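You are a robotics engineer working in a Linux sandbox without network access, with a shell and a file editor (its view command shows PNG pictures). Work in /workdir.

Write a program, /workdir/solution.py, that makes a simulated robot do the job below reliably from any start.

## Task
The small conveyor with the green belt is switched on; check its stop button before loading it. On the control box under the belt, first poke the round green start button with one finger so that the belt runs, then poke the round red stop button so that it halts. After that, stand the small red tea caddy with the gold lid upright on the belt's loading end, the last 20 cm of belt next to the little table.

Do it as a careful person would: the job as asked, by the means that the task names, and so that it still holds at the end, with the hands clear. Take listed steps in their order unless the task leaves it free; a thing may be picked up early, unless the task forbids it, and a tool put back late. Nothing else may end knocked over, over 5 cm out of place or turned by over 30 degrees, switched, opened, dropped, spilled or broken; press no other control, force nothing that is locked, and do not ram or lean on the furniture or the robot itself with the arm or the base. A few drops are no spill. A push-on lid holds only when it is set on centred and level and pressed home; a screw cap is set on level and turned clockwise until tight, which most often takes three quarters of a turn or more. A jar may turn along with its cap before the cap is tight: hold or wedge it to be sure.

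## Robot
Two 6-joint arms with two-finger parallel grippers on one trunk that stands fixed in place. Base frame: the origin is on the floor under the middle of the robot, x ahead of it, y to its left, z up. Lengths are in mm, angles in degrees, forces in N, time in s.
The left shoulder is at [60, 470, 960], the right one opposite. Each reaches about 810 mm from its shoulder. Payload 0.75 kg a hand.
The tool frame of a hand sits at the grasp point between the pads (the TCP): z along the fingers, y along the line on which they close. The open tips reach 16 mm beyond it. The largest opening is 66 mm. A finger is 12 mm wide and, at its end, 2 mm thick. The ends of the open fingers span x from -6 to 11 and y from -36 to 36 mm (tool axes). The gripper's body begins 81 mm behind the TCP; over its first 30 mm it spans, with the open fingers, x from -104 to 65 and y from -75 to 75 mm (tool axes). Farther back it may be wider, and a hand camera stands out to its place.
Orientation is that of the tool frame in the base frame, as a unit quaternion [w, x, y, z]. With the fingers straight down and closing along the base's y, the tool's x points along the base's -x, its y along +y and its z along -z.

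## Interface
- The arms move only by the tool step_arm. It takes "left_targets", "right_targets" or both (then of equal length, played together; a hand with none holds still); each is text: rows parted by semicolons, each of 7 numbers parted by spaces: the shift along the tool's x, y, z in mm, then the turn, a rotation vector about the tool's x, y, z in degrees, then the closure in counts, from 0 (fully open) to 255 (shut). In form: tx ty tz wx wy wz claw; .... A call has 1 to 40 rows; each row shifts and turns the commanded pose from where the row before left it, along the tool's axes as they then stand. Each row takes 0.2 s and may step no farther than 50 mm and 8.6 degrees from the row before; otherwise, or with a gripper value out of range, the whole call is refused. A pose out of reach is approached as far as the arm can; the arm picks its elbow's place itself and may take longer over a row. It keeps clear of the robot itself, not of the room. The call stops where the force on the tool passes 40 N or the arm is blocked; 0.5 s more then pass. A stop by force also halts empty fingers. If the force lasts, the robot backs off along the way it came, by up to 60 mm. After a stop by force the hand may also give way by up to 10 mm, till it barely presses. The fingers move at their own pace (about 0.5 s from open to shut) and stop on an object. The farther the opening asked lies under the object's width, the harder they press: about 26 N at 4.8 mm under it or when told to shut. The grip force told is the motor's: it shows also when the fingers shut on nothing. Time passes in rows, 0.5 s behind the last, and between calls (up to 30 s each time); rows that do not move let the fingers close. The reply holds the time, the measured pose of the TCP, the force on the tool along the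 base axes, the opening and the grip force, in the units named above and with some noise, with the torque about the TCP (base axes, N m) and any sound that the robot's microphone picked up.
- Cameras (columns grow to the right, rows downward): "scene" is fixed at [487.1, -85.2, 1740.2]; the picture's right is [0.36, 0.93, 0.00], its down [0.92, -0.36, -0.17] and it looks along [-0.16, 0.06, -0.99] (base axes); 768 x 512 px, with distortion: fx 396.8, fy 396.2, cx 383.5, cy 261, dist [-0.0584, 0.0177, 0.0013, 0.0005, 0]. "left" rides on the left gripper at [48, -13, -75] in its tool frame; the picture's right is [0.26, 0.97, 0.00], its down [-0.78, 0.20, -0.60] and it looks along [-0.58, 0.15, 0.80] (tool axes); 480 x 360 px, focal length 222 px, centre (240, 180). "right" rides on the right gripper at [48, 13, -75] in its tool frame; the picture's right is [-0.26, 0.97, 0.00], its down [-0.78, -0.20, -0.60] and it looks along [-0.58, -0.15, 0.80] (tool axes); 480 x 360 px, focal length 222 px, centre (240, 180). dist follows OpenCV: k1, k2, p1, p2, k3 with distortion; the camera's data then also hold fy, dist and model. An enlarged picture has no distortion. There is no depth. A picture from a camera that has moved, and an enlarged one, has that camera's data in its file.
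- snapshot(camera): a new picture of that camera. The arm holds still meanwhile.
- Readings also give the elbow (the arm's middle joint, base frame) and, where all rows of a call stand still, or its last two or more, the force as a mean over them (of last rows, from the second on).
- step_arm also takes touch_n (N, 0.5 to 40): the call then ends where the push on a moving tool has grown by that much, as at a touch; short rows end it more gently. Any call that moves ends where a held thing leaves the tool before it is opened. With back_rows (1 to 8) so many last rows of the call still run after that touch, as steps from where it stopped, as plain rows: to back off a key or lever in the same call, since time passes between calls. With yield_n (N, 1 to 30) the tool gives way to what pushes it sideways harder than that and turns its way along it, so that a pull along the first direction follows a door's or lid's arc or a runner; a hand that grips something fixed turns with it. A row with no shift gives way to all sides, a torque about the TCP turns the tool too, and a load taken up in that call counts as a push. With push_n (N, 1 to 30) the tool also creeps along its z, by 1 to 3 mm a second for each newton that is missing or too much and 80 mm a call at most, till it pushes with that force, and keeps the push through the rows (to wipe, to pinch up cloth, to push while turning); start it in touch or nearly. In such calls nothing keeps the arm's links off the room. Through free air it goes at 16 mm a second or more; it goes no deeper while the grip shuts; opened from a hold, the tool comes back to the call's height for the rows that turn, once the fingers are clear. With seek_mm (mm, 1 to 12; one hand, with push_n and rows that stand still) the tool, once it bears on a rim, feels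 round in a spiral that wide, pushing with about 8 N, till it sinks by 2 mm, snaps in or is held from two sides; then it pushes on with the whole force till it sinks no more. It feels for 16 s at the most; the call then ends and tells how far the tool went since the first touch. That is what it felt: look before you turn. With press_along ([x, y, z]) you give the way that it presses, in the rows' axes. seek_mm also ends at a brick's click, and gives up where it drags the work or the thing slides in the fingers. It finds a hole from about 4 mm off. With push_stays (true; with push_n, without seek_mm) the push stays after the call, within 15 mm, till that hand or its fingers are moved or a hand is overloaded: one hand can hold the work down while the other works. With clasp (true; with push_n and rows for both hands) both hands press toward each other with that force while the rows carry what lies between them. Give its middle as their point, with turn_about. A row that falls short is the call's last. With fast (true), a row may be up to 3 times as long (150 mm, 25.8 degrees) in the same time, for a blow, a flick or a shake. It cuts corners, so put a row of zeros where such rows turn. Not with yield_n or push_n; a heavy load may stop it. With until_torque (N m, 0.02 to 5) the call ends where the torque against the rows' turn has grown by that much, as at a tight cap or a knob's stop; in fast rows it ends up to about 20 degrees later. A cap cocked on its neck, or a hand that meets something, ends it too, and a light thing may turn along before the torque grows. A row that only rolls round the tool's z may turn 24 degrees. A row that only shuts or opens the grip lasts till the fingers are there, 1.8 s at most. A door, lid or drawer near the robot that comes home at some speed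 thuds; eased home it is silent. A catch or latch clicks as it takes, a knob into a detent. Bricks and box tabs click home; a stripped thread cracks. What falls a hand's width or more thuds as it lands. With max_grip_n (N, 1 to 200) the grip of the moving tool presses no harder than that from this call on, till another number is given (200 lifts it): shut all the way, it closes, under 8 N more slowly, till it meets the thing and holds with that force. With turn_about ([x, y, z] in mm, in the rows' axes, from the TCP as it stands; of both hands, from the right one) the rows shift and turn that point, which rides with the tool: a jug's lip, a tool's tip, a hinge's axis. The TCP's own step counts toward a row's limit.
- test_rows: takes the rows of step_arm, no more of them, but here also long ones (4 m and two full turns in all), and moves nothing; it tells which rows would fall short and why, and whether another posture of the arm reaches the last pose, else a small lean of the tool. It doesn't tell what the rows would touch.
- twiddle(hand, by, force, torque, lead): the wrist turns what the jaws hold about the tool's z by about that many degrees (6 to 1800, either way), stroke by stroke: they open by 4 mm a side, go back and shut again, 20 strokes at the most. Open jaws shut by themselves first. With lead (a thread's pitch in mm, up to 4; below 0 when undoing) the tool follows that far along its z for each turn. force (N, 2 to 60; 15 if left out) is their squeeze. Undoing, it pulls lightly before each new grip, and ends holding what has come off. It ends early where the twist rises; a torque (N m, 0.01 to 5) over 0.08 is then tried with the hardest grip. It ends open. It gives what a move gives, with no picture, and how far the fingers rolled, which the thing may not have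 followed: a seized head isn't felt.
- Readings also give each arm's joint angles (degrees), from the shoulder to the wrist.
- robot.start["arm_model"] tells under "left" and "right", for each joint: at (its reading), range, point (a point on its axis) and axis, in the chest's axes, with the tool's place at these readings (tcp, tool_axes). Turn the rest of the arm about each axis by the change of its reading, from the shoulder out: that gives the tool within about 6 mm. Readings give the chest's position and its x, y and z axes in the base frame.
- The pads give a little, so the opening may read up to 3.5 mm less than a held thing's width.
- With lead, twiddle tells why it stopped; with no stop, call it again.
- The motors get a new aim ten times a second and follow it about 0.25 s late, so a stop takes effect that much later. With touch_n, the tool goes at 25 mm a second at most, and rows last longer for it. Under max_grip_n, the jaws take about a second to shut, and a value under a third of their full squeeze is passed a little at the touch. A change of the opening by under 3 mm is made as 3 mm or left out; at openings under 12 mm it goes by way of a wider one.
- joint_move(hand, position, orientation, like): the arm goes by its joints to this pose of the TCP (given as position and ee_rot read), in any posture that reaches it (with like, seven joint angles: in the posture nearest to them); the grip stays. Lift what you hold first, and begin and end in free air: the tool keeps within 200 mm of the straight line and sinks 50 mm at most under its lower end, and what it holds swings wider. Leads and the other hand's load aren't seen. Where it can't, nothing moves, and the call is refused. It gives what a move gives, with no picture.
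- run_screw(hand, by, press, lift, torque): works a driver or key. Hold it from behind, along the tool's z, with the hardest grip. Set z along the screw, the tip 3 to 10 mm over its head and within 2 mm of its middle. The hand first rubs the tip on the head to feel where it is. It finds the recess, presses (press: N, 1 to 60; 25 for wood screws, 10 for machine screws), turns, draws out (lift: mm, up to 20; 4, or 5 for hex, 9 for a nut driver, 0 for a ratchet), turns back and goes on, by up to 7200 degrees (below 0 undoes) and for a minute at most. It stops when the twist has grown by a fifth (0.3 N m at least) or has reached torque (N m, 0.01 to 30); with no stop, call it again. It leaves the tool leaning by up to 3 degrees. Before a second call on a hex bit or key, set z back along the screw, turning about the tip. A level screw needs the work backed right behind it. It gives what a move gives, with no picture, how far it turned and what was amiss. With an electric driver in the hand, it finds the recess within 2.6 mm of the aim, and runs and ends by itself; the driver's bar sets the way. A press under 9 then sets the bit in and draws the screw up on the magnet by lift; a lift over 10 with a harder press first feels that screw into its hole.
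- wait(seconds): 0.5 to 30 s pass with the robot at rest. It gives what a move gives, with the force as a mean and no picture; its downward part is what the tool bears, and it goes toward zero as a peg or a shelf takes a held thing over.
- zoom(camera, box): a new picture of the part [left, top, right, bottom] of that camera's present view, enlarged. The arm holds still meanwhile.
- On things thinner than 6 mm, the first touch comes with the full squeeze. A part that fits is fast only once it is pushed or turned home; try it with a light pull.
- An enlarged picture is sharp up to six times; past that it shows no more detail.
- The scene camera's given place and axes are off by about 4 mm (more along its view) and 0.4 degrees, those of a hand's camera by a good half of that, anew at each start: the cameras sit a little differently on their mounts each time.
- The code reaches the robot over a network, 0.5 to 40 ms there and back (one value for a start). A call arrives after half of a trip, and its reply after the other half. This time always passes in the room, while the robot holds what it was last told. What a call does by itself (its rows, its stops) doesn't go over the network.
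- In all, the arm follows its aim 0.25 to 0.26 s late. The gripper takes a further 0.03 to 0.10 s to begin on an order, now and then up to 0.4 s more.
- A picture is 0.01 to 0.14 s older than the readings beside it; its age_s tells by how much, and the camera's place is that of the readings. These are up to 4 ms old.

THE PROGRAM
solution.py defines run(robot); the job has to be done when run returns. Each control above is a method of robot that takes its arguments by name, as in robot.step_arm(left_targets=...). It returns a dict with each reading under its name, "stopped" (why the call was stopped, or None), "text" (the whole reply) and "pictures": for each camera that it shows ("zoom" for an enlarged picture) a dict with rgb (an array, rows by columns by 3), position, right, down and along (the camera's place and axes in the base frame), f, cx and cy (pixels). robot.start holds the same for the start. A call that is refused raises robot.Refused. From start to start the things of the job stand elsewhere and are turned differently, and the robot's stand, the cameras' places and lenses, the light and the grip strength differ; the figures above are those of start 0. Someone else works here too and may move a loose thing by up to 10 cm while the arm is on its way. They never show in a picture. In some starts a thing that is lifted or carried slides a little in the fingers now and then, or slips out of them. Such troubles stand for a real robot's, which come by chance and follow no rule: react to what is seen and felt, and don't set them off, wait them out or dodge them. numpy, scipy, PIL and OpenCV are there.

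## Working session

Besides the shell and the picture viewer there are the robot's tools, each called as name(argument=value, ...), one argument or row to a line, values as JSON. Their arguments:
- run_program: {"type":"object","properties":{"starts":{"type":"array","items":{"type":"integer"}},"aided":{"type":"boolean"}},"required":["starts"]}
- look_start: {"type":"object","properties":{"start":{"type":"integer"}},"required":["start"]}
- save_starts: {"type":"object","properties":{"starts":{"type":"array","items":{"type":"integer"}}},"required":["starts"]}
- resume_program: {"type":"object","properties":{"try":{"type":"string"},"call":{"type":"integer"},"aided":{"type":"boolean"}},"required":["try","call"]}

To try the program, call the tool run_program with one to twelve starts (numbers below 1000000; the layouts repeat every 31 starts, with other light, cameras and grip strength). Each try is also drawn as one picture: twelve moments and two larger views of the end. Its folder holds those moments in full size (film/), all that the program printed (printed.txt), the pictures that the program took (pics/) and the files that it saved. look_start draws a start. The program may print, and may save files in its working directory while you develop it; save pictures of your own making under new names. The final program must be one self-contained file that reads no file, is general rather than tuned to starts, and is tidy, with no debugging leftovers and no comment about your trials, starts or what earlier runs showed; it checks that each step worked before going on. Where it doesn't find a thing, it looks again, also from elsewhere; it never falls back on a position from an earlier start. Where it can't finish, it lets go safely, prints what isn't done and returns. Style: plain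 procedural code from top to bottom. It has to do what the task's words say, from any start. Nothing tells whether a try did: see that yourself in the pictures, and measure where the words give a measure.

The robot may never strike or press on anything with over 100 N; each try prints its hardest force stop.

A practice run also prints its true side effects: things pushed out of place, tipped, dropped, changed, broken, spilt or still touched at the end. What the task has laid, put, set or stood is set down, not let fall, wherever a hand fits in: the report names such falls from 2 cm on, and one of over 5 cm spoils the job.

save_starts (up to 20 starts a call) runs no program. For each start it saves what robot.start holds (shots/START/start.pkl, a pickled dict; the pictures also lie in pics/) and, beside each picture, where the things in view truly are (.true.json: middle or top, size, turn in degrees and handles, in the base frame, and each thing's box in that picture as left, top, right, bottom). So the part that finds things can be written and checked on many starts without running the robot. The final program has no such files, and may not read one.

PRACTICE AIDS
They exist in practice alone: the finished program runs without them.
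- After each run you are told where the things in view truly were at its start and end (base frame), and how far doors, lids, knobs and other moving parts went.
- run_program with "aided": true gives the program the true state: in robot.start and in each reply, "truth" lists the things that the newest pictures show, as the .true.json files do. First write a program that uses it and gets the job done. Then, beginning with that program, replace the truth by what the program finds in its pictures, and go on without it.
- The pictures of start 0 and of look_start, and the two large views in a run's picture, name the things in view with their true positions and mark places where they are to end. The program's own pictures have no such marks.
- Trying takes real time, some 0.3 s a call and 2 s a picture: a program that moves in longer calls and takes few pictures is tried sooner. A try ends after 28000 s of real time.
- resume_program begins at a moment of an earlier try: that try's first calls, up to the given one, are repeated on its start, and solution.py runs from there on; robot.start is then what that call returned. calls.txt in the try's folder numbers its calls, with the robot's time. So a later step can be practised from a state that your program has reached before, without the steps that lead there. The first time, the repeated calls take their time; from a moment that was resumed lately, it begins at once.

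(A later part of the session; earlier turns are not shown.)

```bash
cd /workdir && sed -n 420,1000p dev/src.py
```

```text
    if np.linalg.norm(goal - here) < 30:
        return
    if here[2] < goal[2] - 110:
        step(rig, hand, (goal[2] - 90 - here[2]) * UP)
    joints = rig["now"][hand + "_joint angles"]
    if joints[5] < 15 or abs(joints[4]) > 60:
        swing(rig, hand, goal, axes, 80)
    else:
        move(rig, hand, goal, axes, within=25)


# ---------------------------------------------------------------- the buttons

def sight_panel(rig, belt):
    """The pair of buttons as the right hand's camera sees it, and the RUN lamp's state; or None."""
    picture = look(rig, "right")
    facing = -belt["across"]
    found = buttons_in(picture, facing)
    pairs = [{"green": green, "red": red} for green in found["green"] for red in found["red"]
             if 30 < np.linalg.norm(green - red) < 75 and abs(green[2] - red[2]) < 15
             and abs((green - red) @ facing) < 30 and (red - belt["end"]) @ facing > belt["width"] / 2
             and red[2] < belt["end"][2]]
    if VERBOSE: print("   panel", found, [lamp_in(picture, p, facing) for p in pairs])  #D
    if not pairs:
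        return None
    return {"buttons": pairs[0], "lit": lamp_in(picture, pairs[0], facing)}


def tip_to(rig, belt, button, back, aside, above, within):
    """Bring the poking fingertip to a place in front of a button."""
    axes = attitude(heading(belt["across"]) + 30, 45)
    tip = button - back * belt["across"] + aside * belt["along"] + above * UP
    return move(rig, "right", tip - axes_of(rig, "right") @ FINGERTIP, axes, within)


def find_panel(rig, belt):
    """Lower the right hand beside the conveyor and look along its side for the buttons."""
    yaw = heading(belt["across"])
    side = belt["end"] - (belt["width"] / 2 + 185) * belt["across"]
    for index, distance in enumerate((220, 290, 160, 360)):
        place = side + distance * belt["along"]
        if index == 0 and not swing(rig, "right", place + 60 * (belt["across"] + belt["along"]) + 125 * UP,
                                    attitude(yaw + 35, 25), -40):
            return None
        for drop in (0, 30):
            if not move(rig, "right", place - drop * UP, attitude(yaw + 30, 45)):
                return None
            panel = sight_panel(rig, belt)
            if panel:
                return panel
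    return None


def check_panel(rig, belt, buttons):
    """Stand back from the buttons to see them and the lamp, from more than one place if need be."""
    panel = None
    for back, aside, above in ((55, 30, 65), (60, 50, 80), (45, 25, 50)):
        tip_to(rig, belt, buttons["red"], back, aside, above, 8)
        panel = sight_panel(rig, belt) or panel
        if panel and panel["lit"] is not None:
            break
    return panel


def poke(rig, belt, colour, button, force):
    """Push a button in with one fingertip and draw back. True if it clicked."""
    for back, aside, above in ((42, 22, 32), (24, 19, 14)):
        if not tip_to(rig, belt, button, back, aside, above, 3):
            return False
        seen = [place for place in buttons_in(look(rig, "right"), -belt["across"])[colour]
                if np.linalg.norm(place - button) < 30]
        if VERBOSE: print("   button", colour, seen)  #D
        if not seen:
            return False
        button = seen[0]
    if not tip_to(rig, belt, button, 16, 0, 0, 2):
        return False

    push = belt["across"]
    clicked, free = False, None
    for _ in range(28):
        offset = button - position_of(rig, "right") - axes_of(rig, "right") @ FINGERTIP
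        gap = offset @ push
        drift = np.clip(offset - gap * push, -2, 2) if gap > 4 else 0
        going = step(rig, "right", (2 if clicked else 3) * push + drift, pause=2)
        resisting = -force_on(rig, "right") @ push
        if free is None or gap > 7:
            free = resisting
        if VERBOSE: print("   gap", round(gap, 1), "off", offset - gap * push, "push", round(resisting - free, 1))  #D
        if clicked or not going or gap < -16 or resisting - free > force:
            break
        clicked = "click" in rig["now"]["text"]
    if VERBOSE: look(rig, "right")  #D
    step(rig, "right", -45 * push)
    return clicked


def test_buttons(rig, belt):
    """Start the belt and stop it again. Gives what went wrong, or None."""
    panel = find_panel(rig, belt)
    if not panel:
        return "the start and stop buttons were not found"
    panel = check_panel(rig, belt, panel["buttons"]) or panel
    for colour, running in (("green", True), ("red", False)):
        for force in (18, 24, 28, 28):
            clicked = poke(rig, belt, colour, panel["buttons"][colour], force)
            panel = check_panel(rig, belt, panel["buttons"]) or {"buttons": panel["buttons"], "lit": None}
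            if panel["lit"] == running or (panel["lit"] is None and clicked):
                break
        else:
            return "the belt did not start" if running else "the belt did not stop"
    return None


def leave_panel(rig, belt):
    """Lift the right hand out of the gap in front of the conveyor."""
    here = position_of(rig, "right")
    move(rig, "right", here + 50 * belt["along"] + (belt["end"][2] + 130 - here[2]) * UP + 40 * belt["across"],
         attitude(heading(belt["across"]) + 35, 25), within=25)


# ---------------------------------------------------------------- the caddy

def wrist_distance(hand, top, axes):
    return np.linalg.norm(top - GRIP_DEPTH * UP - HAND_LENGTH * axes[:, 2] - SHOULDER[hand])


def reach_of(hand, place):
    return np.linalg.norm((place - SHOULDER[hand])[..., :2], axis=-1)


def hand_clearance(room, top, axes):
    """How far the low parts of the open hand keep from other things as it comes down on a caddy."""
    parts = np.vstack([top - GRIP_DEPTH * UP + (HAND_OUTLINE - [0, 0, back]) @ axes.T for back in (0, 20, 40)])
    return map_values(room, parts[parts[:, 2] < top[2] + 28]).min()


def plan_grasp(hand, top, goal, things):
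    """Tool axes in which this hand can both take the caddy and set it down at the goal; or None.

    The pitch is the same at both ends, which keeps the caddy upright. Steep and straight ahead is
    preferred, unless something stands where the fingers would go.
    """
    room = distance_to(things)
    options = []
    for pitch in range(75, 39, -1):
        for swivel in range(-45, 46, 5) if pitch > 58 else (0,):
            ends = [attitude(heading(place - SHOULDER[hand]) + swivel, pitch) for place in (top, goal)]
            if max(wrist_distance(hand, place, axes) for place, axes in zip((top, goal), ends)) < WRIST_REACH:
                clearance = min(hand_clearance(room, place, axes) for place, axes in zip((top, goal), ends))
                options.append((min(clearance, 22) + 0.3 * pitch - 0.1 * abs(swivel), ends))
    return max(options, key=lambda option: option[0])[1] if options else None


def belt_spot(belt, top):
    """Where the lid is to be on the loading end: clear of the roller, and about as far out as the pick."""
    spots = np.array([belt["end"] + 0.6 * LOADING_LENGTH * belt["along"] + offset * belt["across"]
                      for offset in range(-40, 31, 10)]) + CADDY_HEIGHT * UP
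    return spots[np.argmin(np.abs(reach_of("right", spots) - reach_of("right", top)))]


def relay_spot(scene, things):
    """The free place on the table that is nearest to the right arm, as the place of the lid; or None."""
    spots = map_points(BENCH_HEIGHT + CADDY_HEIGHT)[(distance_to(~scene["table"]) > CADDY_RADIUS + 20)
                                                   & (distance_to(things) > CADDY_RADIUS + 35)]
    return spots[np.argmin(reach_of("right", spots))] if len(spots) else None


def on_loading_end(belt, top):
    offset = top - belt["end"]
    return (0.4 * LOADING_LENGTH < offset @ belt["along"] < LOADING_LENGTH - CADDY_RADIUS - 8
            and abs(offset @ belt["across"]) < belt["width"] / 2 - CADDY_RADIUS - 15)


def sight_caddy(rig, hand, expected, upright=UP):
    """The red caddy nearest to where it is expected, in this hand's camera: its lid and axis; or None."""
    found = [(top, axis) for top, axis in caddies_in(look(rig, hand), upright) if abs(top[2] - expected[2]) < 70]
    return min(found, key=lambda caddy: np.linalg.norm(caddy[0] - expected)) if found else None


def hover(rig, hand, top, axes):
    """Hold the open hand at a distance from a place, pointing at it; gives the red caddy if it shows."""
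    for back, aside in ((130, 0), (150, 35)):
        goal = top - GRIP_DEPTH * UP - back * axes[:, 2] + aside * axes[:, 1]
        if position_of(rig, hand)[2] > goal[2] + 50:
            step(rig, hand, goal + 40 * UP - position_of(rig, hand), axes)
        move(rig, hand, goal, axes, within=8)
        caddy = sight_caddy(rig, hand, top)
        if caddy:
            return caddy
    return None


def close_in(rig, hand, caddy, axes):
    """Bring the open fingers round the caddy, looking again at each stage. Gives its axis, or None."""
    top, axis = caddy
    stages = [75, 42, 0]
    for _ in range(8):
        back = stages[0]
        here, level = position_of(rig, hand), levelling(axis)
        goal = here + level @ (top - here) - GRIP_DEPTH * UP - back * axes[:, 2]
        trim = axes @ (level @ axes_of(rig, hand)).T if back > 50 else np.eye(3)
        expected = goal + back * axes[:, 2] + GRIP_DEPTH * UP
        if not move(rig, hand, goal, trim @ rig["axes"][hand], within=2.5 if back < 50 else 5, pace=15):
            return None
        caddy = sight_caddy(rig, hand, expected, axis)
        if not caddy:
            return None
        top, axis = caddy
        here = position_of(rig, hand)
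        miss = here + levelling(axis) @ (top - here) - expected
        if VERBOSE: print("   stage", back, "miss", miss, "axis", axis * 100)  #D
        if np.linalg.norm(miss) > 12 + 0.3 * back:
            return None
        if np.linalg.norm(miss) < (5 if back else 6):
            stages.pop(0)
        if not stages:
            return axis
    return None


def holding(rig, hand):
    return 30 < rig["now"][hand + "_grip_width"] < 2 * CADDY_RADIUS + 6


def lower_to_touch(rig, hand, limit):
    """Go down in small steps till the surface takes the caddy's weight. False if nothing is met."""
    start, bearing = position_of(rig, hand), []
    for _ in range(40):
        drift = np.clip(start - position_of(rig, hand), -1.5, 1.5) * [1, 1, 0]
        if not step(rig, hand, drift - 3 * UP, pause=2):
            return holding(rig, hand)
        bearing.append(force_on(rig, hand)[2])
        if VERBOSE: print("   bearing", bearing[-1])  #D
        if len(bearing) > 2 and bearing[-1] - min(bearing[1:]) > 6:
            return True
        if position_of(rig, hand)[2] < limit or not holding(rig, hand):
            return False
    return False


def let_go(rig, hand):
    """Open the fingers and draw them back along themselves and up."""
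    set_claw(rig, hand, OPEN)
    step(rig, hand, 15 * UP - 30 * axes_of(rig, hand)[:, 2], pace=12)
    step(rig, hand, 50 * UP - 50 * axes_of(rig, hand)[:, 2])


def carry(rig, hand, shift, swivel, lift):
    """Grip the caddy that is between the fingers, move it by this shift and set it down."""
    set_claw(rig, hand, SHUT)
    origin, axes = position_of(rig, hand), rig["axes"][hand]
    if not holding(rig, hand):
        return False
    if not move(rig, hand, origin + lift * UP, within=4, pace=15) or not holding(rig, hand):
        return False
    if VERBOSE: sight_caddy(rig, hand, position_of(rig, hand))  #D
    if not move(rig, hand, origin + shift + lift * UP, turned(swivel) @ axes, within=6, pace=25):
        return False
    if VERBOSE: sight_caddy(rig, hand, position_of(rig, hand))  #D
    if not holding(rig, hand):
        return False
    move(rig, hand, origin + shift + 18 * UP, within=5, pace=10)
    return lower_to_touch(rig, hand, origin[2] - 30)


def load_caddy(rig):
    """Stand the red caddy on the loading end, by way of the table's corner if need be."""
    for _ in range(6):
        scene = survey(rig)
        belt = scene["belt"]
        scores = [redness(rig["robot"], scene["picture"], lid) for lid in scene["lids"]]
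        if VERBOSE: print("lids", scene["lids"], scores)  #D
        top = scene["lids"][int(np.argmax(scores))]
        if on_loading_end(belt, top):
            return None
        things = scene["things"] & (np.linalg.norm(map_points(top[2]) - top, axis=-1) > CADDY_RADIUS + 14)
        hand, goal = "right", belt_spot(belt, top)
        plan = plan_grasp(hand, top, goal, things)
        if not plan:
            hand, goal = "left", relay_spot(scene, things)
            plan = plan_grasp(hand, top, goal, things)
        if VERBOSE: print("plan", hand, top, goal, [heading(a[:, 2]) for a in plan], np.degrees(np.arcsin(-plan[0][2, 2])))  #D
        caddy = hover(rig, hand, top, plan[0])
        if caddy and close_in(rig, hand, caddy, plan[0]) is not None:
            if VERBOSE: print("GRASP", hand, "tcp-scene", position_of(rig, hand) - top + GRIP_DEPTH * UP)  #D
            carry(rig, hand, goal - top, heading(plan[1][:, 2]) - heading(plan[0][:, 2]), 40 if hand == "right" else 25)
        let_go(rig, hand)
    return "the caddy is not on the loading end"


def run(robot):
    rig = {"robot": robot, "now": robot.start, "claw": {"left": OPEN, "right": OPEN}}
    rig["axes"] = {hand: axes_of(rig, hand) for hand in SHOULDER}
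    scene = survey(rig)
    trouble = test_buttons(rig, scene["belt"])
    leave_panel(rig, scene["belt"])
    trouble = trouble or load_caddy(rig)
    print("Not done:", trouble) if trouble else print("Done.")
VERBOSE = True  #D
def trace(rig, hand, shift):  #D
    r = rig["now"]  #D
    extra = [l for l in r["text"].split("\n") if not l.startswith(("left_", "right_", "chest", "time", "right joints", "left joints"))]  #D
    tr = [str(t["centre"]) + str(t["tilt"]) for t in r.get("truth", []) if t["name"] == "small tea caddy"][:1] + [t["now"] for t in r.get("truth", []) if "button" in t["name"] and t["now"] > 0.05]  #D
    print(f"t={r['time']} {hand[0]} d={shift} p={position_of(rig, hand)} F={force_on(rig, hand)} w={r[hand + '_grip_width']} q={np.array(r[hand + '_joint angles']).round().astype(int)}", r["stopped"] or "", extra or "", tr or "")  #D
```

```bash
cd /workdir && ls runs/ runs/010_start0 | head -40; sed 's/\[.stops so far[^]]*\]//; s/  */ /g' runs/010_start0/printed.txt | grep -n '' | sed -n '150,330p' | cut -c1-190
```

```text
runs/:
002_start1
004_start0
005_start0
006_start0
010_start0

runs/010_start0:
calls.txt
film
film.png
pics
printed.txt
solution.py
150:t=111.9 r d=[6.4 0.7 7.4] p=[383.1 106.7 863.5] F=[-12.6 -15.6 5.1] w=66.0 q=[ 59 43 0 77 34 12 -33] ['[390.0, 168.0, 818.0]0']
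151: lid [414.3 171.3 840. ] [10.6 5.3 99.3] 0.47 whole ('[413.8 171.3 839.7]', '[ 7.5 1.3 99.7]', 0.44)
152: stage 75 miss [ 9. 18.4 19.4] axis [ 7.5 1.3 99.7]
153:t=113.0 r d=[ 8.1 17.8 19.5] p=[395. 122.7 882. ] F=[-12.9 -21.5 1.3] w=66.0 q=[59 47 0 60 9 30 -8] ['[390.0, 168.0, 818.0]0']
154: lid [399.8 164.4 843.9] [ 8.5 -3.7 99.6] 0.15 whole ('[400.1 165. 843.3]', '[ 6.6 -8. 99.5]', 0.33)
155: stage 75 miss [-12.7 -9.8 -2.5] axis [ 6.6 -8. 99.5]
156:t=114.0 r d=[-16.5 -8.1 -1.5] p=[377.7 114.7 856.5] F=[13.9 22.3 -6.7] w=66.0 q=[ 60 45 0 71 19 20 -17] ['[390.0, 168.0, 818.0]0']
157:t=114.9 r d=[ 0.8 -0.1 24. ] p=[376.7 112.9 874.4] F=[-1.7 -2.6 -9. ] w=66.0 q=[ 60 44 0 70 17 23 -15] ['[390.0, 168.0, 818.0]0']
158:t=115.7 r d=[1.8 1.7 6.1] p=[378.1 115.2 881.5] F=[-1.8 -3. -9.2] w=66.0 q=[ 60 43 0 69 16 24 -14] ['[390.0, 168.0, 818.0]0']
159: lid [403.7 164.6 843.4] [ 7.9 -4.1 99.6] 0.12 whole ('[404.1 165. 843. ]', '[ 7. -7.9 99.4]', 0.29)
160: stage 75 miss [4.1 0.1 0.6] axis [ 7. -7.9 99.4]
161:t=116.9 r d=[ 15.1 20.3 -23.7] p=[392.6 138.5 888.1] F=[-14.9 -22.9 0.7] w=66.0 q=[ 59 48 0 60 16 26 -13] ['[390.0, 168.0, 818.0]0']
162:t=118.0 r d=[ 0.6 -3. -30.3] p=[395.1 138.2 863.9] F=[1.9 5.3 5.9] w=66.0 q=[ 59 50 0 61 19 22 -17] ['[390.0, 168.0, 818.0]0']
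163:t=118.8 r d=[-1.9 -2.7 -6.1] p=[393.2 134.7 854.4] F=[3.7 7.7 4. ] w=66.0 q=[ 59 50 0 63 20 21 -18] ['[390.0, 168.0, 818.0]0']
164:t=119.5 r d=[0. 0.8 3.4] p=[393.4 134.3 853.9] F=[ 0.7 -0.5 2. ] w=66.0 q=[ 59 50 0 63 20 21 -18] ['[390.0, 168.0, 818.0]0']
165:t=120.2 r d=[-0.2 1.2 3.9] p=[392.8 132.8 852.5] F=[-11.2 -18.6 1.5] w=66.0 q=[ 59 50 0 63 19 22 -17] ['[390.0, 168.0, 818.0]0']
166: lid [407.6 167.1 841.4] [13.2 3.3 99.1] 0.29 whole ('[407.9 167.9 841.2]', '[10. -1. 99.5]', 0.32)
167: stage 42 miss [2.2 5.9 1.3] axis [10. -1. 99.5]
168:t=121.1 r d=[2.6 8.6 6.6] p=[397.5 140.6 865. ] F=[-13. -22.8 2.9] w=66.0 q=[ 59 51 0 59 17 24 -14] ['[390.0, 168.0, 818.0]0']
169:t=121.8 r d=[-2.1 0.8 -5.9] p=[395.8 142.3 860.4] F=[ -8. -14.1 4.3] w=66.0 q=[ 59 52 0 59 17 24 -14] ['[390.0, 168.0, 818.0]0']
170: lid [403.7 163.6 843.4] [ 9.1 -1.3 99.6] 0.2 whole ('[404.1 164.1 843.2]', '[ 7.7 -6.3 99.5]', 0.3)
171: stage 42 miss [-3.5 -4.8 0.1] axis [ 7.7 -6.3 99.5]
172:t=122.7 r d=[-3.9 -5.7 -1.2] p=[391.2 135.8 843. ] F=[11.3 17.4 -2.7] w=66.0 q=[ 60 52 0 62 18 22 -15] ['[390.0, 168.0, 818.0]0']
173:t=123.7 r d=[ 0.7 0.8 16.2] p=[389.8 133. 841.4] F=[-1. -2.6 -8.2] w=66.0 q=[ 59 52 0 61 16 24 -14] ['[390.0, 168.0, 818.0]0']
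174:t=124.6 r d=[ 2.1 3.6 17.8] p=[392.1 136.9 858.6] F=[-0.2 -2.4 -7.3] w=66.0 q=[ 59 51 0 59 15 27 -12] ['[390.0, 168.0, 818.0]0']
175: lid [403.5 164. 844.7] [10.2 -1.4 99.5] 0.22 whole ('[404. 164.8 844.5]', '[ 8.1 -4.9 99.6]', 0.35)
176: stage 42 miss [-0.3 1.1 1.6] axis [ 8.1 -4.9 99.6]
177:t=125.9 r d=[ 13.1 27.2 -27.4] p=[407.2 166.7 863.5] F=[-16.9 -28.2 1.8] w=66.0 q=[60 59 0 44 12 31 -9] ['[390.0, 168.0, 818.0]0']
178:t=127.0 r d=[ -2. -2.6 -32.3] p=[406.6 166.7 837.3] F=[3.7 5.3 5.3] w=66.0 q=[ 60 60 0 46 14 27 -11] ['[390.0, 168.0, 818.0]0']
179:t=127.7 r d=[-1.4 -2.6 -6.1] p=[405. 164.1 827.5] F=[ 9. 13. 6.7] w=66.0 q=[ 60 61 0 48 15 26 -12] ['[390.0, 168.0, 818.0]0']
180:t=128.5 r d=[ 0.2 -0. 3.7] p=[405.1 163.9 827.5] F=[-3.6 -8. 2.6] w=65.8 q=[ 60 61 0 48 15 26 -12] ['[390.0, 168.0, 818.0]0']
181:t=129.2 r d=[0.1 0.2 3.7] p=[405.1 163.8 827.6] F=[-1.8 -1.4 -0.5] w=65.8 q=[ 60 61 0 48 15 26 -12] ['[390.0, 168.0, 818.0]0']
182: lid [415.8 171.1 846.1] [ 3. -12.8 99.1] 0.63 whole ('[407.5 162.5 843.6]', '[ -3.5 -18.1 98.3]', 0.6)
183: stage 0 miss [ 2.8 1.4 -0.7] axis [ -3.5 -18.1 98.3]
184:GRASP right tcp-scene [19.7 1.2 4.6]
185:t=130.7 r d=[0. 0. 0.] p=[404.9 163.1 827.3] F=[2. 2. 0.9] w=45.2 q=[ 60 60 0 47 14 26 -11] ['[391.0, 167.0, 818.0]0']
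186:t=131.8 r d=[ 0. 0. 40.] p=[401.9 158.5 835.6] F=[-0.6 -2.1 -9. ] w=45.2 q=[60 59 0 47 12 30 -9] ['[389.0, 162.0, 826.0]2']
187:t=132.9 r d=[ 3. 4.6 31.7] p=[406. 165.5 872.7] F=[-3.6 -8.9 -7.3] w=45.2 q=[60 59 0 40 10 36 -7] ['[394.0, 170.0, 863.0]2']
188:t=134.1 r d=[-1.1 -2.4 -5.4] p=[405.4 164.8 866.8] F=[ -7.5 -13.3 -1.9] w=45.2 q=[60 59 0 42 10 35 -7] stopped in row 1 (right hand): the force on the tool passed its limit at 40 N (the 
189:t=135.4 r d=[0. 0. 0.] p=[404.6 164.9 867. ] F=[-2.1 -2.6 -0.2] w=66.0 q=[60 59 0 42 11 35 -7] ['[393.0, 163.0, 818.0]0']
190:t=136.8 r d=[ -7.8 -19.7 36.2] p=[396.4 147.2 885.6] F=[17.7 31.1 -2.5] w=66.0 q=[60 52 0 50 11 35 -8] ['[393.0, 163.0, 818.0]0']
191:t=137.9 r d=[-12.5 -32.1 86.2] p=[386.5 123.3 979. ] F=[15.3 25.2 1.2] w=66.0 q=[59 41 0 54 10 42 -7] ['[393.0, 163.0, 818.0]0']
192:t=141.7 r d=[ -96.5 -623.3 51. ] p=[ 289.7 -499.6 1075.5] F=[-0.3 2.2 -8.9] w=66.0 q=[ -6 -26 0 112 -1 91 -7] ['[393.0, 163.0, 818.0]0']
193:t=142.7 r d=[ 0.3 -0.4 -45.5] p=[ 290.8 -502.8 1035.1] F=[12.4 -0.2 5.8] w=66.0 q=[ -7 -26 0 120 -1 83 -7] ['[393.0, 163.0, 818.0]0']
194:lids [array([434. , 451.5, 836. ]), array([389., 159., 836.])] [np.float64(-403.32742893628557), np.float64(145.76235673770893)]
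195:plan right [389. 159. 836.] [646.8 -99.8 836. ] [np.float64(62.38807251644246), np.float64(32.250008669320955)] 46.00000000000001
196:t=146.7 r d=[ 56.3 581.8 -78.6] p=[346.2 69.1 932.4] F=[ -8.4 -16.8 1. ] w=66.0 q=[62 30 0 81 -1 29 1] ['[393.0, 163.0, 818.0]0']
197:t=147.4 r d=[ 0.9 9.9 -15.9] p=[347.4 79.7 916.3] F=[ -8.9 -18.8 0.8] w=66.0 q=[63 33 0 79 -1 28 1] ['[393.0, 163.0, 818.0]0']
198: lid [403.5 162.5 834.1] [ 8.3 -4.1 99.6] 0.17 whole ('[404.4 163.7 832.3]', '[ 3.9 -11.2 99.3]', 0.5)
199:t=149.1 r d=[ 36.3 28.1 -49.6] p=[379.6 108.1 864.3] F=[-11.8 -14.4 5.5] w=66.0 q=[ 59 43 0 76 24 14 -22] ['[393.0, 163.0, 818.0]0']
200: lid [414. 164. 839.6] [11.2 2. 99.3] 0.25 whole ('[414.4 164.8 839.2]', '[ 7.6 -2.6 99.7]', 0.34)
201: stage 75 miss [ 8.4 10.3 14.7] axis [ 7.6 -2.6 99.7]
202:t=150.1 r d=[12.6 9.9 17.1] p=[392.7 119.2 880.2] F=[-13.7 -21.3 0.5] w=66.0 q=[ 59 46 0 64 13 27 -10] ['[393.0, 163.0, 818.0]0']
203: lid [404.8 159.7 844.1] [ 8.1 -3.5 99.6] 0.13 whole ('[405.2 160.4 843.5]', '[ 6.3 -7.5 99.5]', 0.31)
204: stage 75 miss [-8.8 -6.7 0.9] axis [ 6.3 -7.5 99.5]
205:t=150.9 r d=[-9.3 -7.8 2.1] p=[385.6 110.5 857.1] F=[14.2 23.8 -6.2] w=66.0 q=[ 59 46 0 69 16 23 -14] ['[393.0, 163.0, 818.0]0']
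206:t=151.9 r d=[-2.2 0.9 25.2] p=[384.7 108.8 877.5] F=[-0.6 -2.3 -9.3] w=66.0 q=[ 59 44 0 69 14 25 -11] ['[393.0, 163.0, 818.0]0']
207:t=152.6 r d=[-1.3 2.6 4.8] p=[383. 111. 881.6] F=[-1.2 -1.6 -9.7] w=66.0 q=[ 59 44 0 68 13 26 -10] ['[393.0, 163.0, 818.0]0']
208: lid [405.2 160.5 843.1] [ 8.6 -4.2 99.5] 0.17 whole ('[405.4 161. 842.6]', '[ 5.8 -8.4 99.5]', 0.33)
209: stage 75 miss [ 0.3 0.1 -1.5] axis [ 5.8 -8.4 99.5]
210:t=153.8 r d=[ 11.3 20.7 -24.5] p=[394.9 133.7 886.7] F=[-12.6 -23. -0.4] w=66.0 q=[ 59 48 0 60 13 27 -10] ['[393.0, 163.0, 818.0]0']
211:t=154.8 r d=[ -0.6 -2. -29.6] p=[394.8 134.5 864.3] F=[4.1 4.5 5.1] w=66.0 q=[ 59 50 0 61 14 24 -12] ['[393.0, 163.0, 818.0]0']
212:t=155.5 r d=[-0.5 -2.8 -7.2] p=[392.9 132.6 857.4] F=[3.2 5. 6.2] w=66.0 q=[ 59 50 0 63 16 22 -13] ['[393.0, 163.0, 818.0]0']
213: lid [407.5 159.3 842.3] [10.7 -0.1 99.4] 0.22 whole ('[408. 160.4 842.1]', '[ 8. -3.2 99.6]', 0.35)
214: stage 42 miss [1.4 2.3 2.6] axis [ 8. -3.2 99.6]
215:t=156.8 r d=[ 16.3 27.3 -27.9] p=[406.4 156.5 827.3] F=[-19.6 -30.9 9.4] w=65.8 q=[ 59 59 0 50 14 26 -11] ['[393.0, 163.0, 818.0]0']
216:t=157.6 r d=[2.8 3.4 2.2] p=[408.5 160.1 827.5] F=[-18.1 -27.2 6.1] w=65.8 q=[ 59 61 0 47 13 27 -10] ['[393.0, 163.0, 818.0]0']
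217: lid [427.8 176.4 841.5] [-6.6 -6.7 99.6] 0.77 whole ('[418. 165.6 839.2]', '[-16.3 -17.4 97.1]', 0.87)
218: stage 0 miss [19.5 17.4 -3.4] axis [-6.6 -6.7 99.6]
219:t=158.8 r d=[0. 0. 0.] p=[408.8 160.3 827.5] F=[-17.5 -26.9 6.3] w=65.8 q=[ 59 61 0 47 13 27 -10] ['[393.0, 163.0, 818.0]0']
220:t=160.2 r d=[ -8.3 -20.1 35.7] p=[400.4 139.3 831.3] F=[15.6 28.3 -6.4] w=66.0 q=[ 59 55 0 56 14 26 -11] ['[393.0, 163.0, 818.0]0']
221:t=161.3 r d=[-13. -32.1 86.1] p=[390.9 116. 924.5] F=[13.7 22.6 -2.6] w=66.0 q=[ 59 42 0 63 12 32 -10] ['[393.0, 163.0, 818.0]0']
222:t=165.0 r d=[-100.9 -616. 105.5] p=[ 291.3 -495. 1075.4] F=[ 0.3 0.1 -9.2] w=66.0 q=[ -5 -26 0 112 -1 91 -5] ['[393.0, 163.0, 818.0]0']
223:t=166.0 r d=[ -1.3 -5. -45.4] p=[ 290.6 -503.8 1035.4] F=[12.4 0.3 6.5] w=66.0 q=[ -7 -26 0 120 -1 83 -7] ['[393.0, 163.0, 818.0]0']
224:lids [array([434. , 451.5, 836. ]), array([388.8, 159.4, 836. ])] [np.float64(-405.60845809736486), np.float64(147.34454580015856)]
225:plan right [388.8 159.4 836. ] [646.8 -99.8 836. ] [np.float64(62.41419579380441), np.float64(32.24921419247895)] 46.00000000000001
226:t=170.0 r d=[ 56.4 583.1 -78.9] p=[344.8 70.2 931.3] F=[ -9.1 -16.7 -1. ] w=66.0 q=[62 30 0 81 -2 29 2] ['[393.0, 163.0, 818.0]0']
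227:t=170.7 r d=[ 2.2 9.1 -14.8] p=[346.5 79.8 916. ] F=[ -7.3 -18.2 1.5] w=66.0 q=[63 33 0 79 -1 28 2] ['[393.0, 163.0, 818.0]0']
228: lid [403.3 161.4 835.3] [ 8.6 -4.2 99.5] 0.15 whole ('[404.1 162.8 833.2]', '[ 2.7 -12.8 99.1]', 0.54)
229:t=172.3 r d=[ 35.8 25.6 -50.3] p=[378.2 104.6 863.8] F=[-11.5 -15.1 4.6] w=66.0 q=[ 59 42 0 78 30 12 -29] ['[393.0, 163.0, 818.0]0']
230: lid [414.8 164.2 839.6] [13.4 2.9 99.1] 0.29 whole ('[415.5 164.8 839.2]', '[10.4 -3.3 99.4]', 0.38)
231: stage 75 miss [11.5 12.5 16.5] axis [10.4 -3.3 99.4]
232:t=173.4 r d=[15.6 13.3 18.4] p=[396.9 118.5 880.7] F=[-13.9 -19.6 2.4] w=66.0 q=[ 58 46 0 63 14 28 -10] ['[393.0, 163.0, 818.0]0']
233: lid [404.6 160.9 844.3] [ 8.6 -4.2 99.5] 0.16 whole ('[404.7 161.4 843.7]', '[ 5.9 -8. 99.5]', 0.26)
234: stage 75 miss [-11. -5.7 -0.4] axis [ 5.9 -8. 99.5]
235:t=174.4 r d=[-14.1 -6.3 1.2] p=[385.5 110.8 858.4] F=[14.3 22.7 -6.2] w=66.0 q=[ 59 46 0 69 17 22 -14] ['[393.0, 163.0, 818.0]0']
236:t=175.3 r d=[-2.7 1.4 23.5] p=[382.7 110.8 875.6] F=[-0.6 -2. -8.8] w=66.0 q=[ 59 44 0 69 14 25 -12] ['[393.0, 163.0, 818.0]0']
237:t=176.1 r d=[0.1 1.4 6.3] p=[382.7 112.6 881.6] F=[-1.2 -2.6 -8.4] w=66.0 q=[ 59 44 0 68 14 26 -11] ['[393.0, 163.0, 818.0]0']
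238: lid [404.8 160.1 843.6] [ 8.3 -4.1 99.6] 0.13 whole ('[405.1 160.6 843. ]', '[ 6.2 -7.9 99.5]', 0.33)
239: stage 75 miss [ 0.6 -0.9 -0.1] axis [ 6.2 -7.9 99.5]
240:t=177.3 r d=[ 11.4 19. -23.6] p=[394.7 135.3 890.7] F=[-13.5 -23.2 1. ] w=66.0 q=[ 59 48 0 60 13 27 -10] ['[393.0, 163.0, 818.0]0']
241:t=178.4 r d=[ -0.6 -3.7 -32.7] p=[395.3 137.7 863.8] F=[2.7 4.3 4.8] w=66.0 q=[ 59 50 0 60 15 24 -12] ['[393.0, 163.0, 818.0]0']
242:t=179.2 r d=[-1.2 -6.1 -5.8] p=[392.4 131.5 848.1] F=[ 5.6 11.2 1.7] w=66.0 q=[ 59 50 0 63 17 22 -14] ['[393.0, 163.0, 818.0]0']
243:t=179.9 r d=[1.7 0.1 9.9] p=[392.4 128.8 845.7] F=[ 1.3 1.6 -3.7] w=66.0 q=[ 59 50 0 63 16 22 -14] ['[393.0, 163.0, 818.0]0']
244:t=180.9 r d=[ 1.7 2.8 12.3] p=[392.2 128.1 848.1] F=[-5.8 -6. -5.6] w=66.0 q=[ 59 50 0 62 15 24 -13] ['[393.0, 163.0, 818.0]0']
245: lid [409.8 163.1 841.7] [13.3 3.8 99. ] 0.3 whole ('[410.1 164. 841.4]', '[ 9.1 -1.7 99.6]', 0.34)
246: stage 42 miss [3.1 6.4 1.6] axis [ 9.1 -1.7 99.6]
247:t=181.9 r d=[ 5. 9.9 11.6] p=[399. 138.7 878.1] F=[-11.6 -19.4 -0.8] w=66.0 q=[ 59 50 0 57 14 28 -11] ['[393.0, 163.0, 818.0]0']
248:t=182.9 r d=[ -1.8 -0.7 -18.4] p=[401.1 141.9 873.1] F=[1.5 2.3 5.3] w=66.0 q=[ 59 51 0 57 14 26 -12] ['[393.0, 163.0, 818.0]0']
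249:t=183.7 r d=[ -3.9 -3.9 -13.4] p=[399.1 138.8 859.8] F=[3.9 5.4 6. ] w=66.0 q=[ 59 51 0 59 16 24 -13] ['[393.0, 163.0, 818.0]0']
250: lid [405.9 158.9 842.6] [ 8.8 -1.9 99.6] 0.18 whole ('[406.1 159.4 842.5]', '[ 6.7 -5.3 99.6]', 0.3)
251: stage 42 miss [-3.3 -5.5 -0.6] axis [ 6.7 -5.3 99.6]
252:t=184.5 r d=[-5.3 -6.2 -0.7] p=[392.4 130. 838.6] F=[11.9 17.4 -3.5] w=66.0 q=[ 59 51 0 63 16 22 -14] ['[393.0, 163.0, 818.0]0']
253:t=185.4 r d=[ 1.4 2.6 20.5] p=[390.5 126.7 840.5] F=[ 0. -2.6 -9.2] w=66.0 q=[ 59 51 0 63 15 24 -12] ['[393.0, 163.0, 818.0]0']
254:t=186.4 r d=[ 3.3 5.9 18.6] p=[393.5 132.7 859.2] F=[-0.8 -2.6 -8.8] w=66.0 q=[ 59 50 0 59 13 28 -10] ['[393.0, 163.0, 818.0]0']
255: lid [405.9 160. 844.9] [ 9.4 -2. 99.5] 0.21 whole ('[406.3 160.8 844.7]', '[ 7.4 -4.6 99.6]', 0.33)
256: stage 42 miss [0.1 1.7 2.5] axis [ 7.4 -4.6 99.6]
257:t=187.6 r d=[ 13.9 27.4 -27.8] p=[409.7 164.7 866.5] F=[-17.6 -29.5 1.1] w=66.0 q=[60 59 0 43 11 33 -8] ['[393.0, 163.0, 818.0]0']
258:t=188.8 r d=[ -2.3 -4.6 -35.1] p=[409.2 165.3 836.4] F=[2.2 2.9 4.1] w=66.0 q=[60 61 0 44 12 29 -9] ['[393.0, 163.0, 818.0]0']
259:t=189.5 r d=[-1.8 -5.2 -5. ] p=[408.4 161.9 827.1] F=[16.6 28.6 1.3] w=65.8 q=[ 60 61 0 47 14 26 -11] ['[393.0, 163.0, 818.0]0']
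260:t=190.2 r d=[-1. -1.8 4.3] p=[407. 159.6 827.4] F=[17.3 28.3 -0.7] w=66.0 q=[ 60 60 0 48 14 25 -11] ['[393.0, 163.0, 818.0]0']
261:t=191.0 r d=[0.4 0.5 4. ] p=[406.6 159.3 827.3] F=[10.4 15.9 -2.2] w=65.8 q=[ 60 60 0 49 14 26 -11] ['[393.0, 163.0, 818.0]0']
262: lid [425.6 181.8 843.9] [ 4.4 -22. 97.5] 0.66 whole ('[415.9 170. 841.6]', '[ -1.7 -26.2 96.5]', 0.63)
263: stage 0 miss [ 8.7 13.2 -6.2] axis [ -1.7 -26.2 96.5]
264:t=192.2 r d=[0. 0. 0.] p=[406.4 159.1 827.3] F=[10.3 16.6 -2.4] w=65.8 q=[ 60 60 0 49 14 26 -11] ['[393.0, 163.0, 818.0]0']
265:t=193.5 r d=[ -8.3 -20.2 35.6] p=[392.7 134.5 842.1] F=[14.6 25.5 -6.7] w=66.0 q=[ 59 52 0 60 15 25 -12] ['[393.0, 163.0, 818.0]0']
266:t=194.7 r d=[-12.9 -32.5 85.7] p=[381.2 101.2 930.4] F=[13.3 20.5 -3. ] w=66.0 q=[ 59 37 0 70 14 28 -12] ['[393.0, 163.0, 818.0]0']
267:t=198.6 r d=[ -91.2 -601.2 99.6] p=[ 288.6 -503.8 1015.1] F=[-4.8 4. -8.5] w=66.0 q=[-13 -27 0 125 5 78 -14] ['[393.0, 163.0, 818.0]0']
268:lids [array([434. , 451.5, 836. ]), array([389., 159., 836.])] [np.float64(-405.19372552262314), np.float64(146.69077939208924)]
269:plan right [389. 159. 836.] [646.8 -99.8 836. ] [np.float64(62.38807251644246), np.float64(32.25004273031885)] 46.00000000000001
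270:t=202.8 r d=[ 58.5 582.8 -58.6] p=[346.9 74.1 989.2] F=[ -8.9 -17. -1. ] w=66.0 q=[62 25 0 80 0 28 0] ['[393.0, 163.0, 818.0]0']
271:t=203.7 r d=[ 0.2 4.9 -72.7] p=[350.5 86.5 926.1] F=[2.5 3.3 5.3] w=66.0 q=[62 32 0 83 0 18 0] ['[393.0, 163.0, 818.0]0']
272:t=204.4 r d=[-3.4 -7.5 -9.6] p=[347.1 81. 911.9] F=[3.8 5.9 5.2] w=66.0 q=[62 32 0 85 0 16 0] ['[393.0, 163.0, 818.0]0']
273: lid [408.5 158.4 835.4] [ 8.1 -3.8 99.6] 0.13 whole ('[409.3 159.2 834.5]', '[ 5.7 -8.9 99.4]', 0.42)
274:t=206.1 r d=[ 42.6 25. -39.4] p=[387.5 106.3 871.7] F=[-13.5 -16.9 2.5] w=66.0 q=[ 58 43 0 73 21 19 -19] ['[393.0, 163.0, 818.0]0']
275: lid [409.4 160.8 842.6] [10.1 -2.4 99.5] 0.19 whole ('[409.8 161.7 842.2]', '[ 7.2 -5.9 99.6]', 0.34)
276: stage 75 miss [-1.8 7.7 9.1] axis [ 7.2 -5.9 99.6]
277:t=206.9 r d=[0.3 7.4 9.9] p=[391.1 111.4 881.7] F=[-12.6 -21.3 1.8] w=66.0 q=[ 58 44 0 68 16 24 -13] ['[393.0, 163.0, 818.0]0']
278: lid [405.6 160.2 844.1] [ 8.2 -3.7 99.6] 0.16 whole ('[406.1 161. 843.3]', '[ 6.1 -8.4 99.5]', 0.28)
279: stage 75 miss [-3.5 -2.2 -0.4] axis [ 6.1 -8.4 99.5]
280:t=208.2 r d=[ 3.9 20.4 -24.2] p=[395. 132.7 858.6] F=[-14.1 -23.2 1.7] w=66.0 q=[ 59 50 0 60 14 25 -11] ['[393.0, 163.0, 818.0]0']
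281: lid [406.6 160.8 842.2] [ 8.6 -1.8 99.6] 0.23 whole ('[407. 161.1 842. ]', '[ 7.9 -5.6 99.5]', 0.26)
282: stage 42 miss [-0.2 2.5 1.1] axis [ 7.9 -5.6 99.5]
283:t=209.4 r d=[ 13.4 27.4 -30.2] p=[409.7 161.7 829.2] F=[-16.3 -29.5 3.5] w=66.0 q=[60 62 0 43 11 31 -8] ['[393.0, 163.0, 818.0]0']
284: lid [423.2 181. 835.8] [ 3.7 -1.2 99.9] 0.9 whole ('[414.9 169. 833.8]', '[ -4.3 -16.6 98.5]', 1.01)
285: stage 0 miss [14.6 20.9 -5.4] axis [ 3.7 -1.2 99.9]
286:t=210.7 r d=[0. 0. 0.] p=[410.1 163.1 829.4] F=[-17.3 -28.9 3.8] w=66.0 q=[60 62 0 43 11 31 -7] ['[393.0, 163.0, 818.0]0']
287:t=212.0 r d=[ -8.1 -19.6 36.2] p=[396.8 141. 837.5] F=[16.6 27.5 -5.8] w=66.0 q=[59 55 0 54 13 28 -9] ['[393.0, 163.0, 818.0]0']
288:t=213.1 r d=[-12.6 -31.7 86.5] p=[383.9 109.7 927.7] F=[13. 21.4 -2.7] w=66.0 q=[59 40 0 66 12 32 -9] ['[393.0, 163.0, 818.0]0']
289:Not done: the caddy is not on the loading end
```

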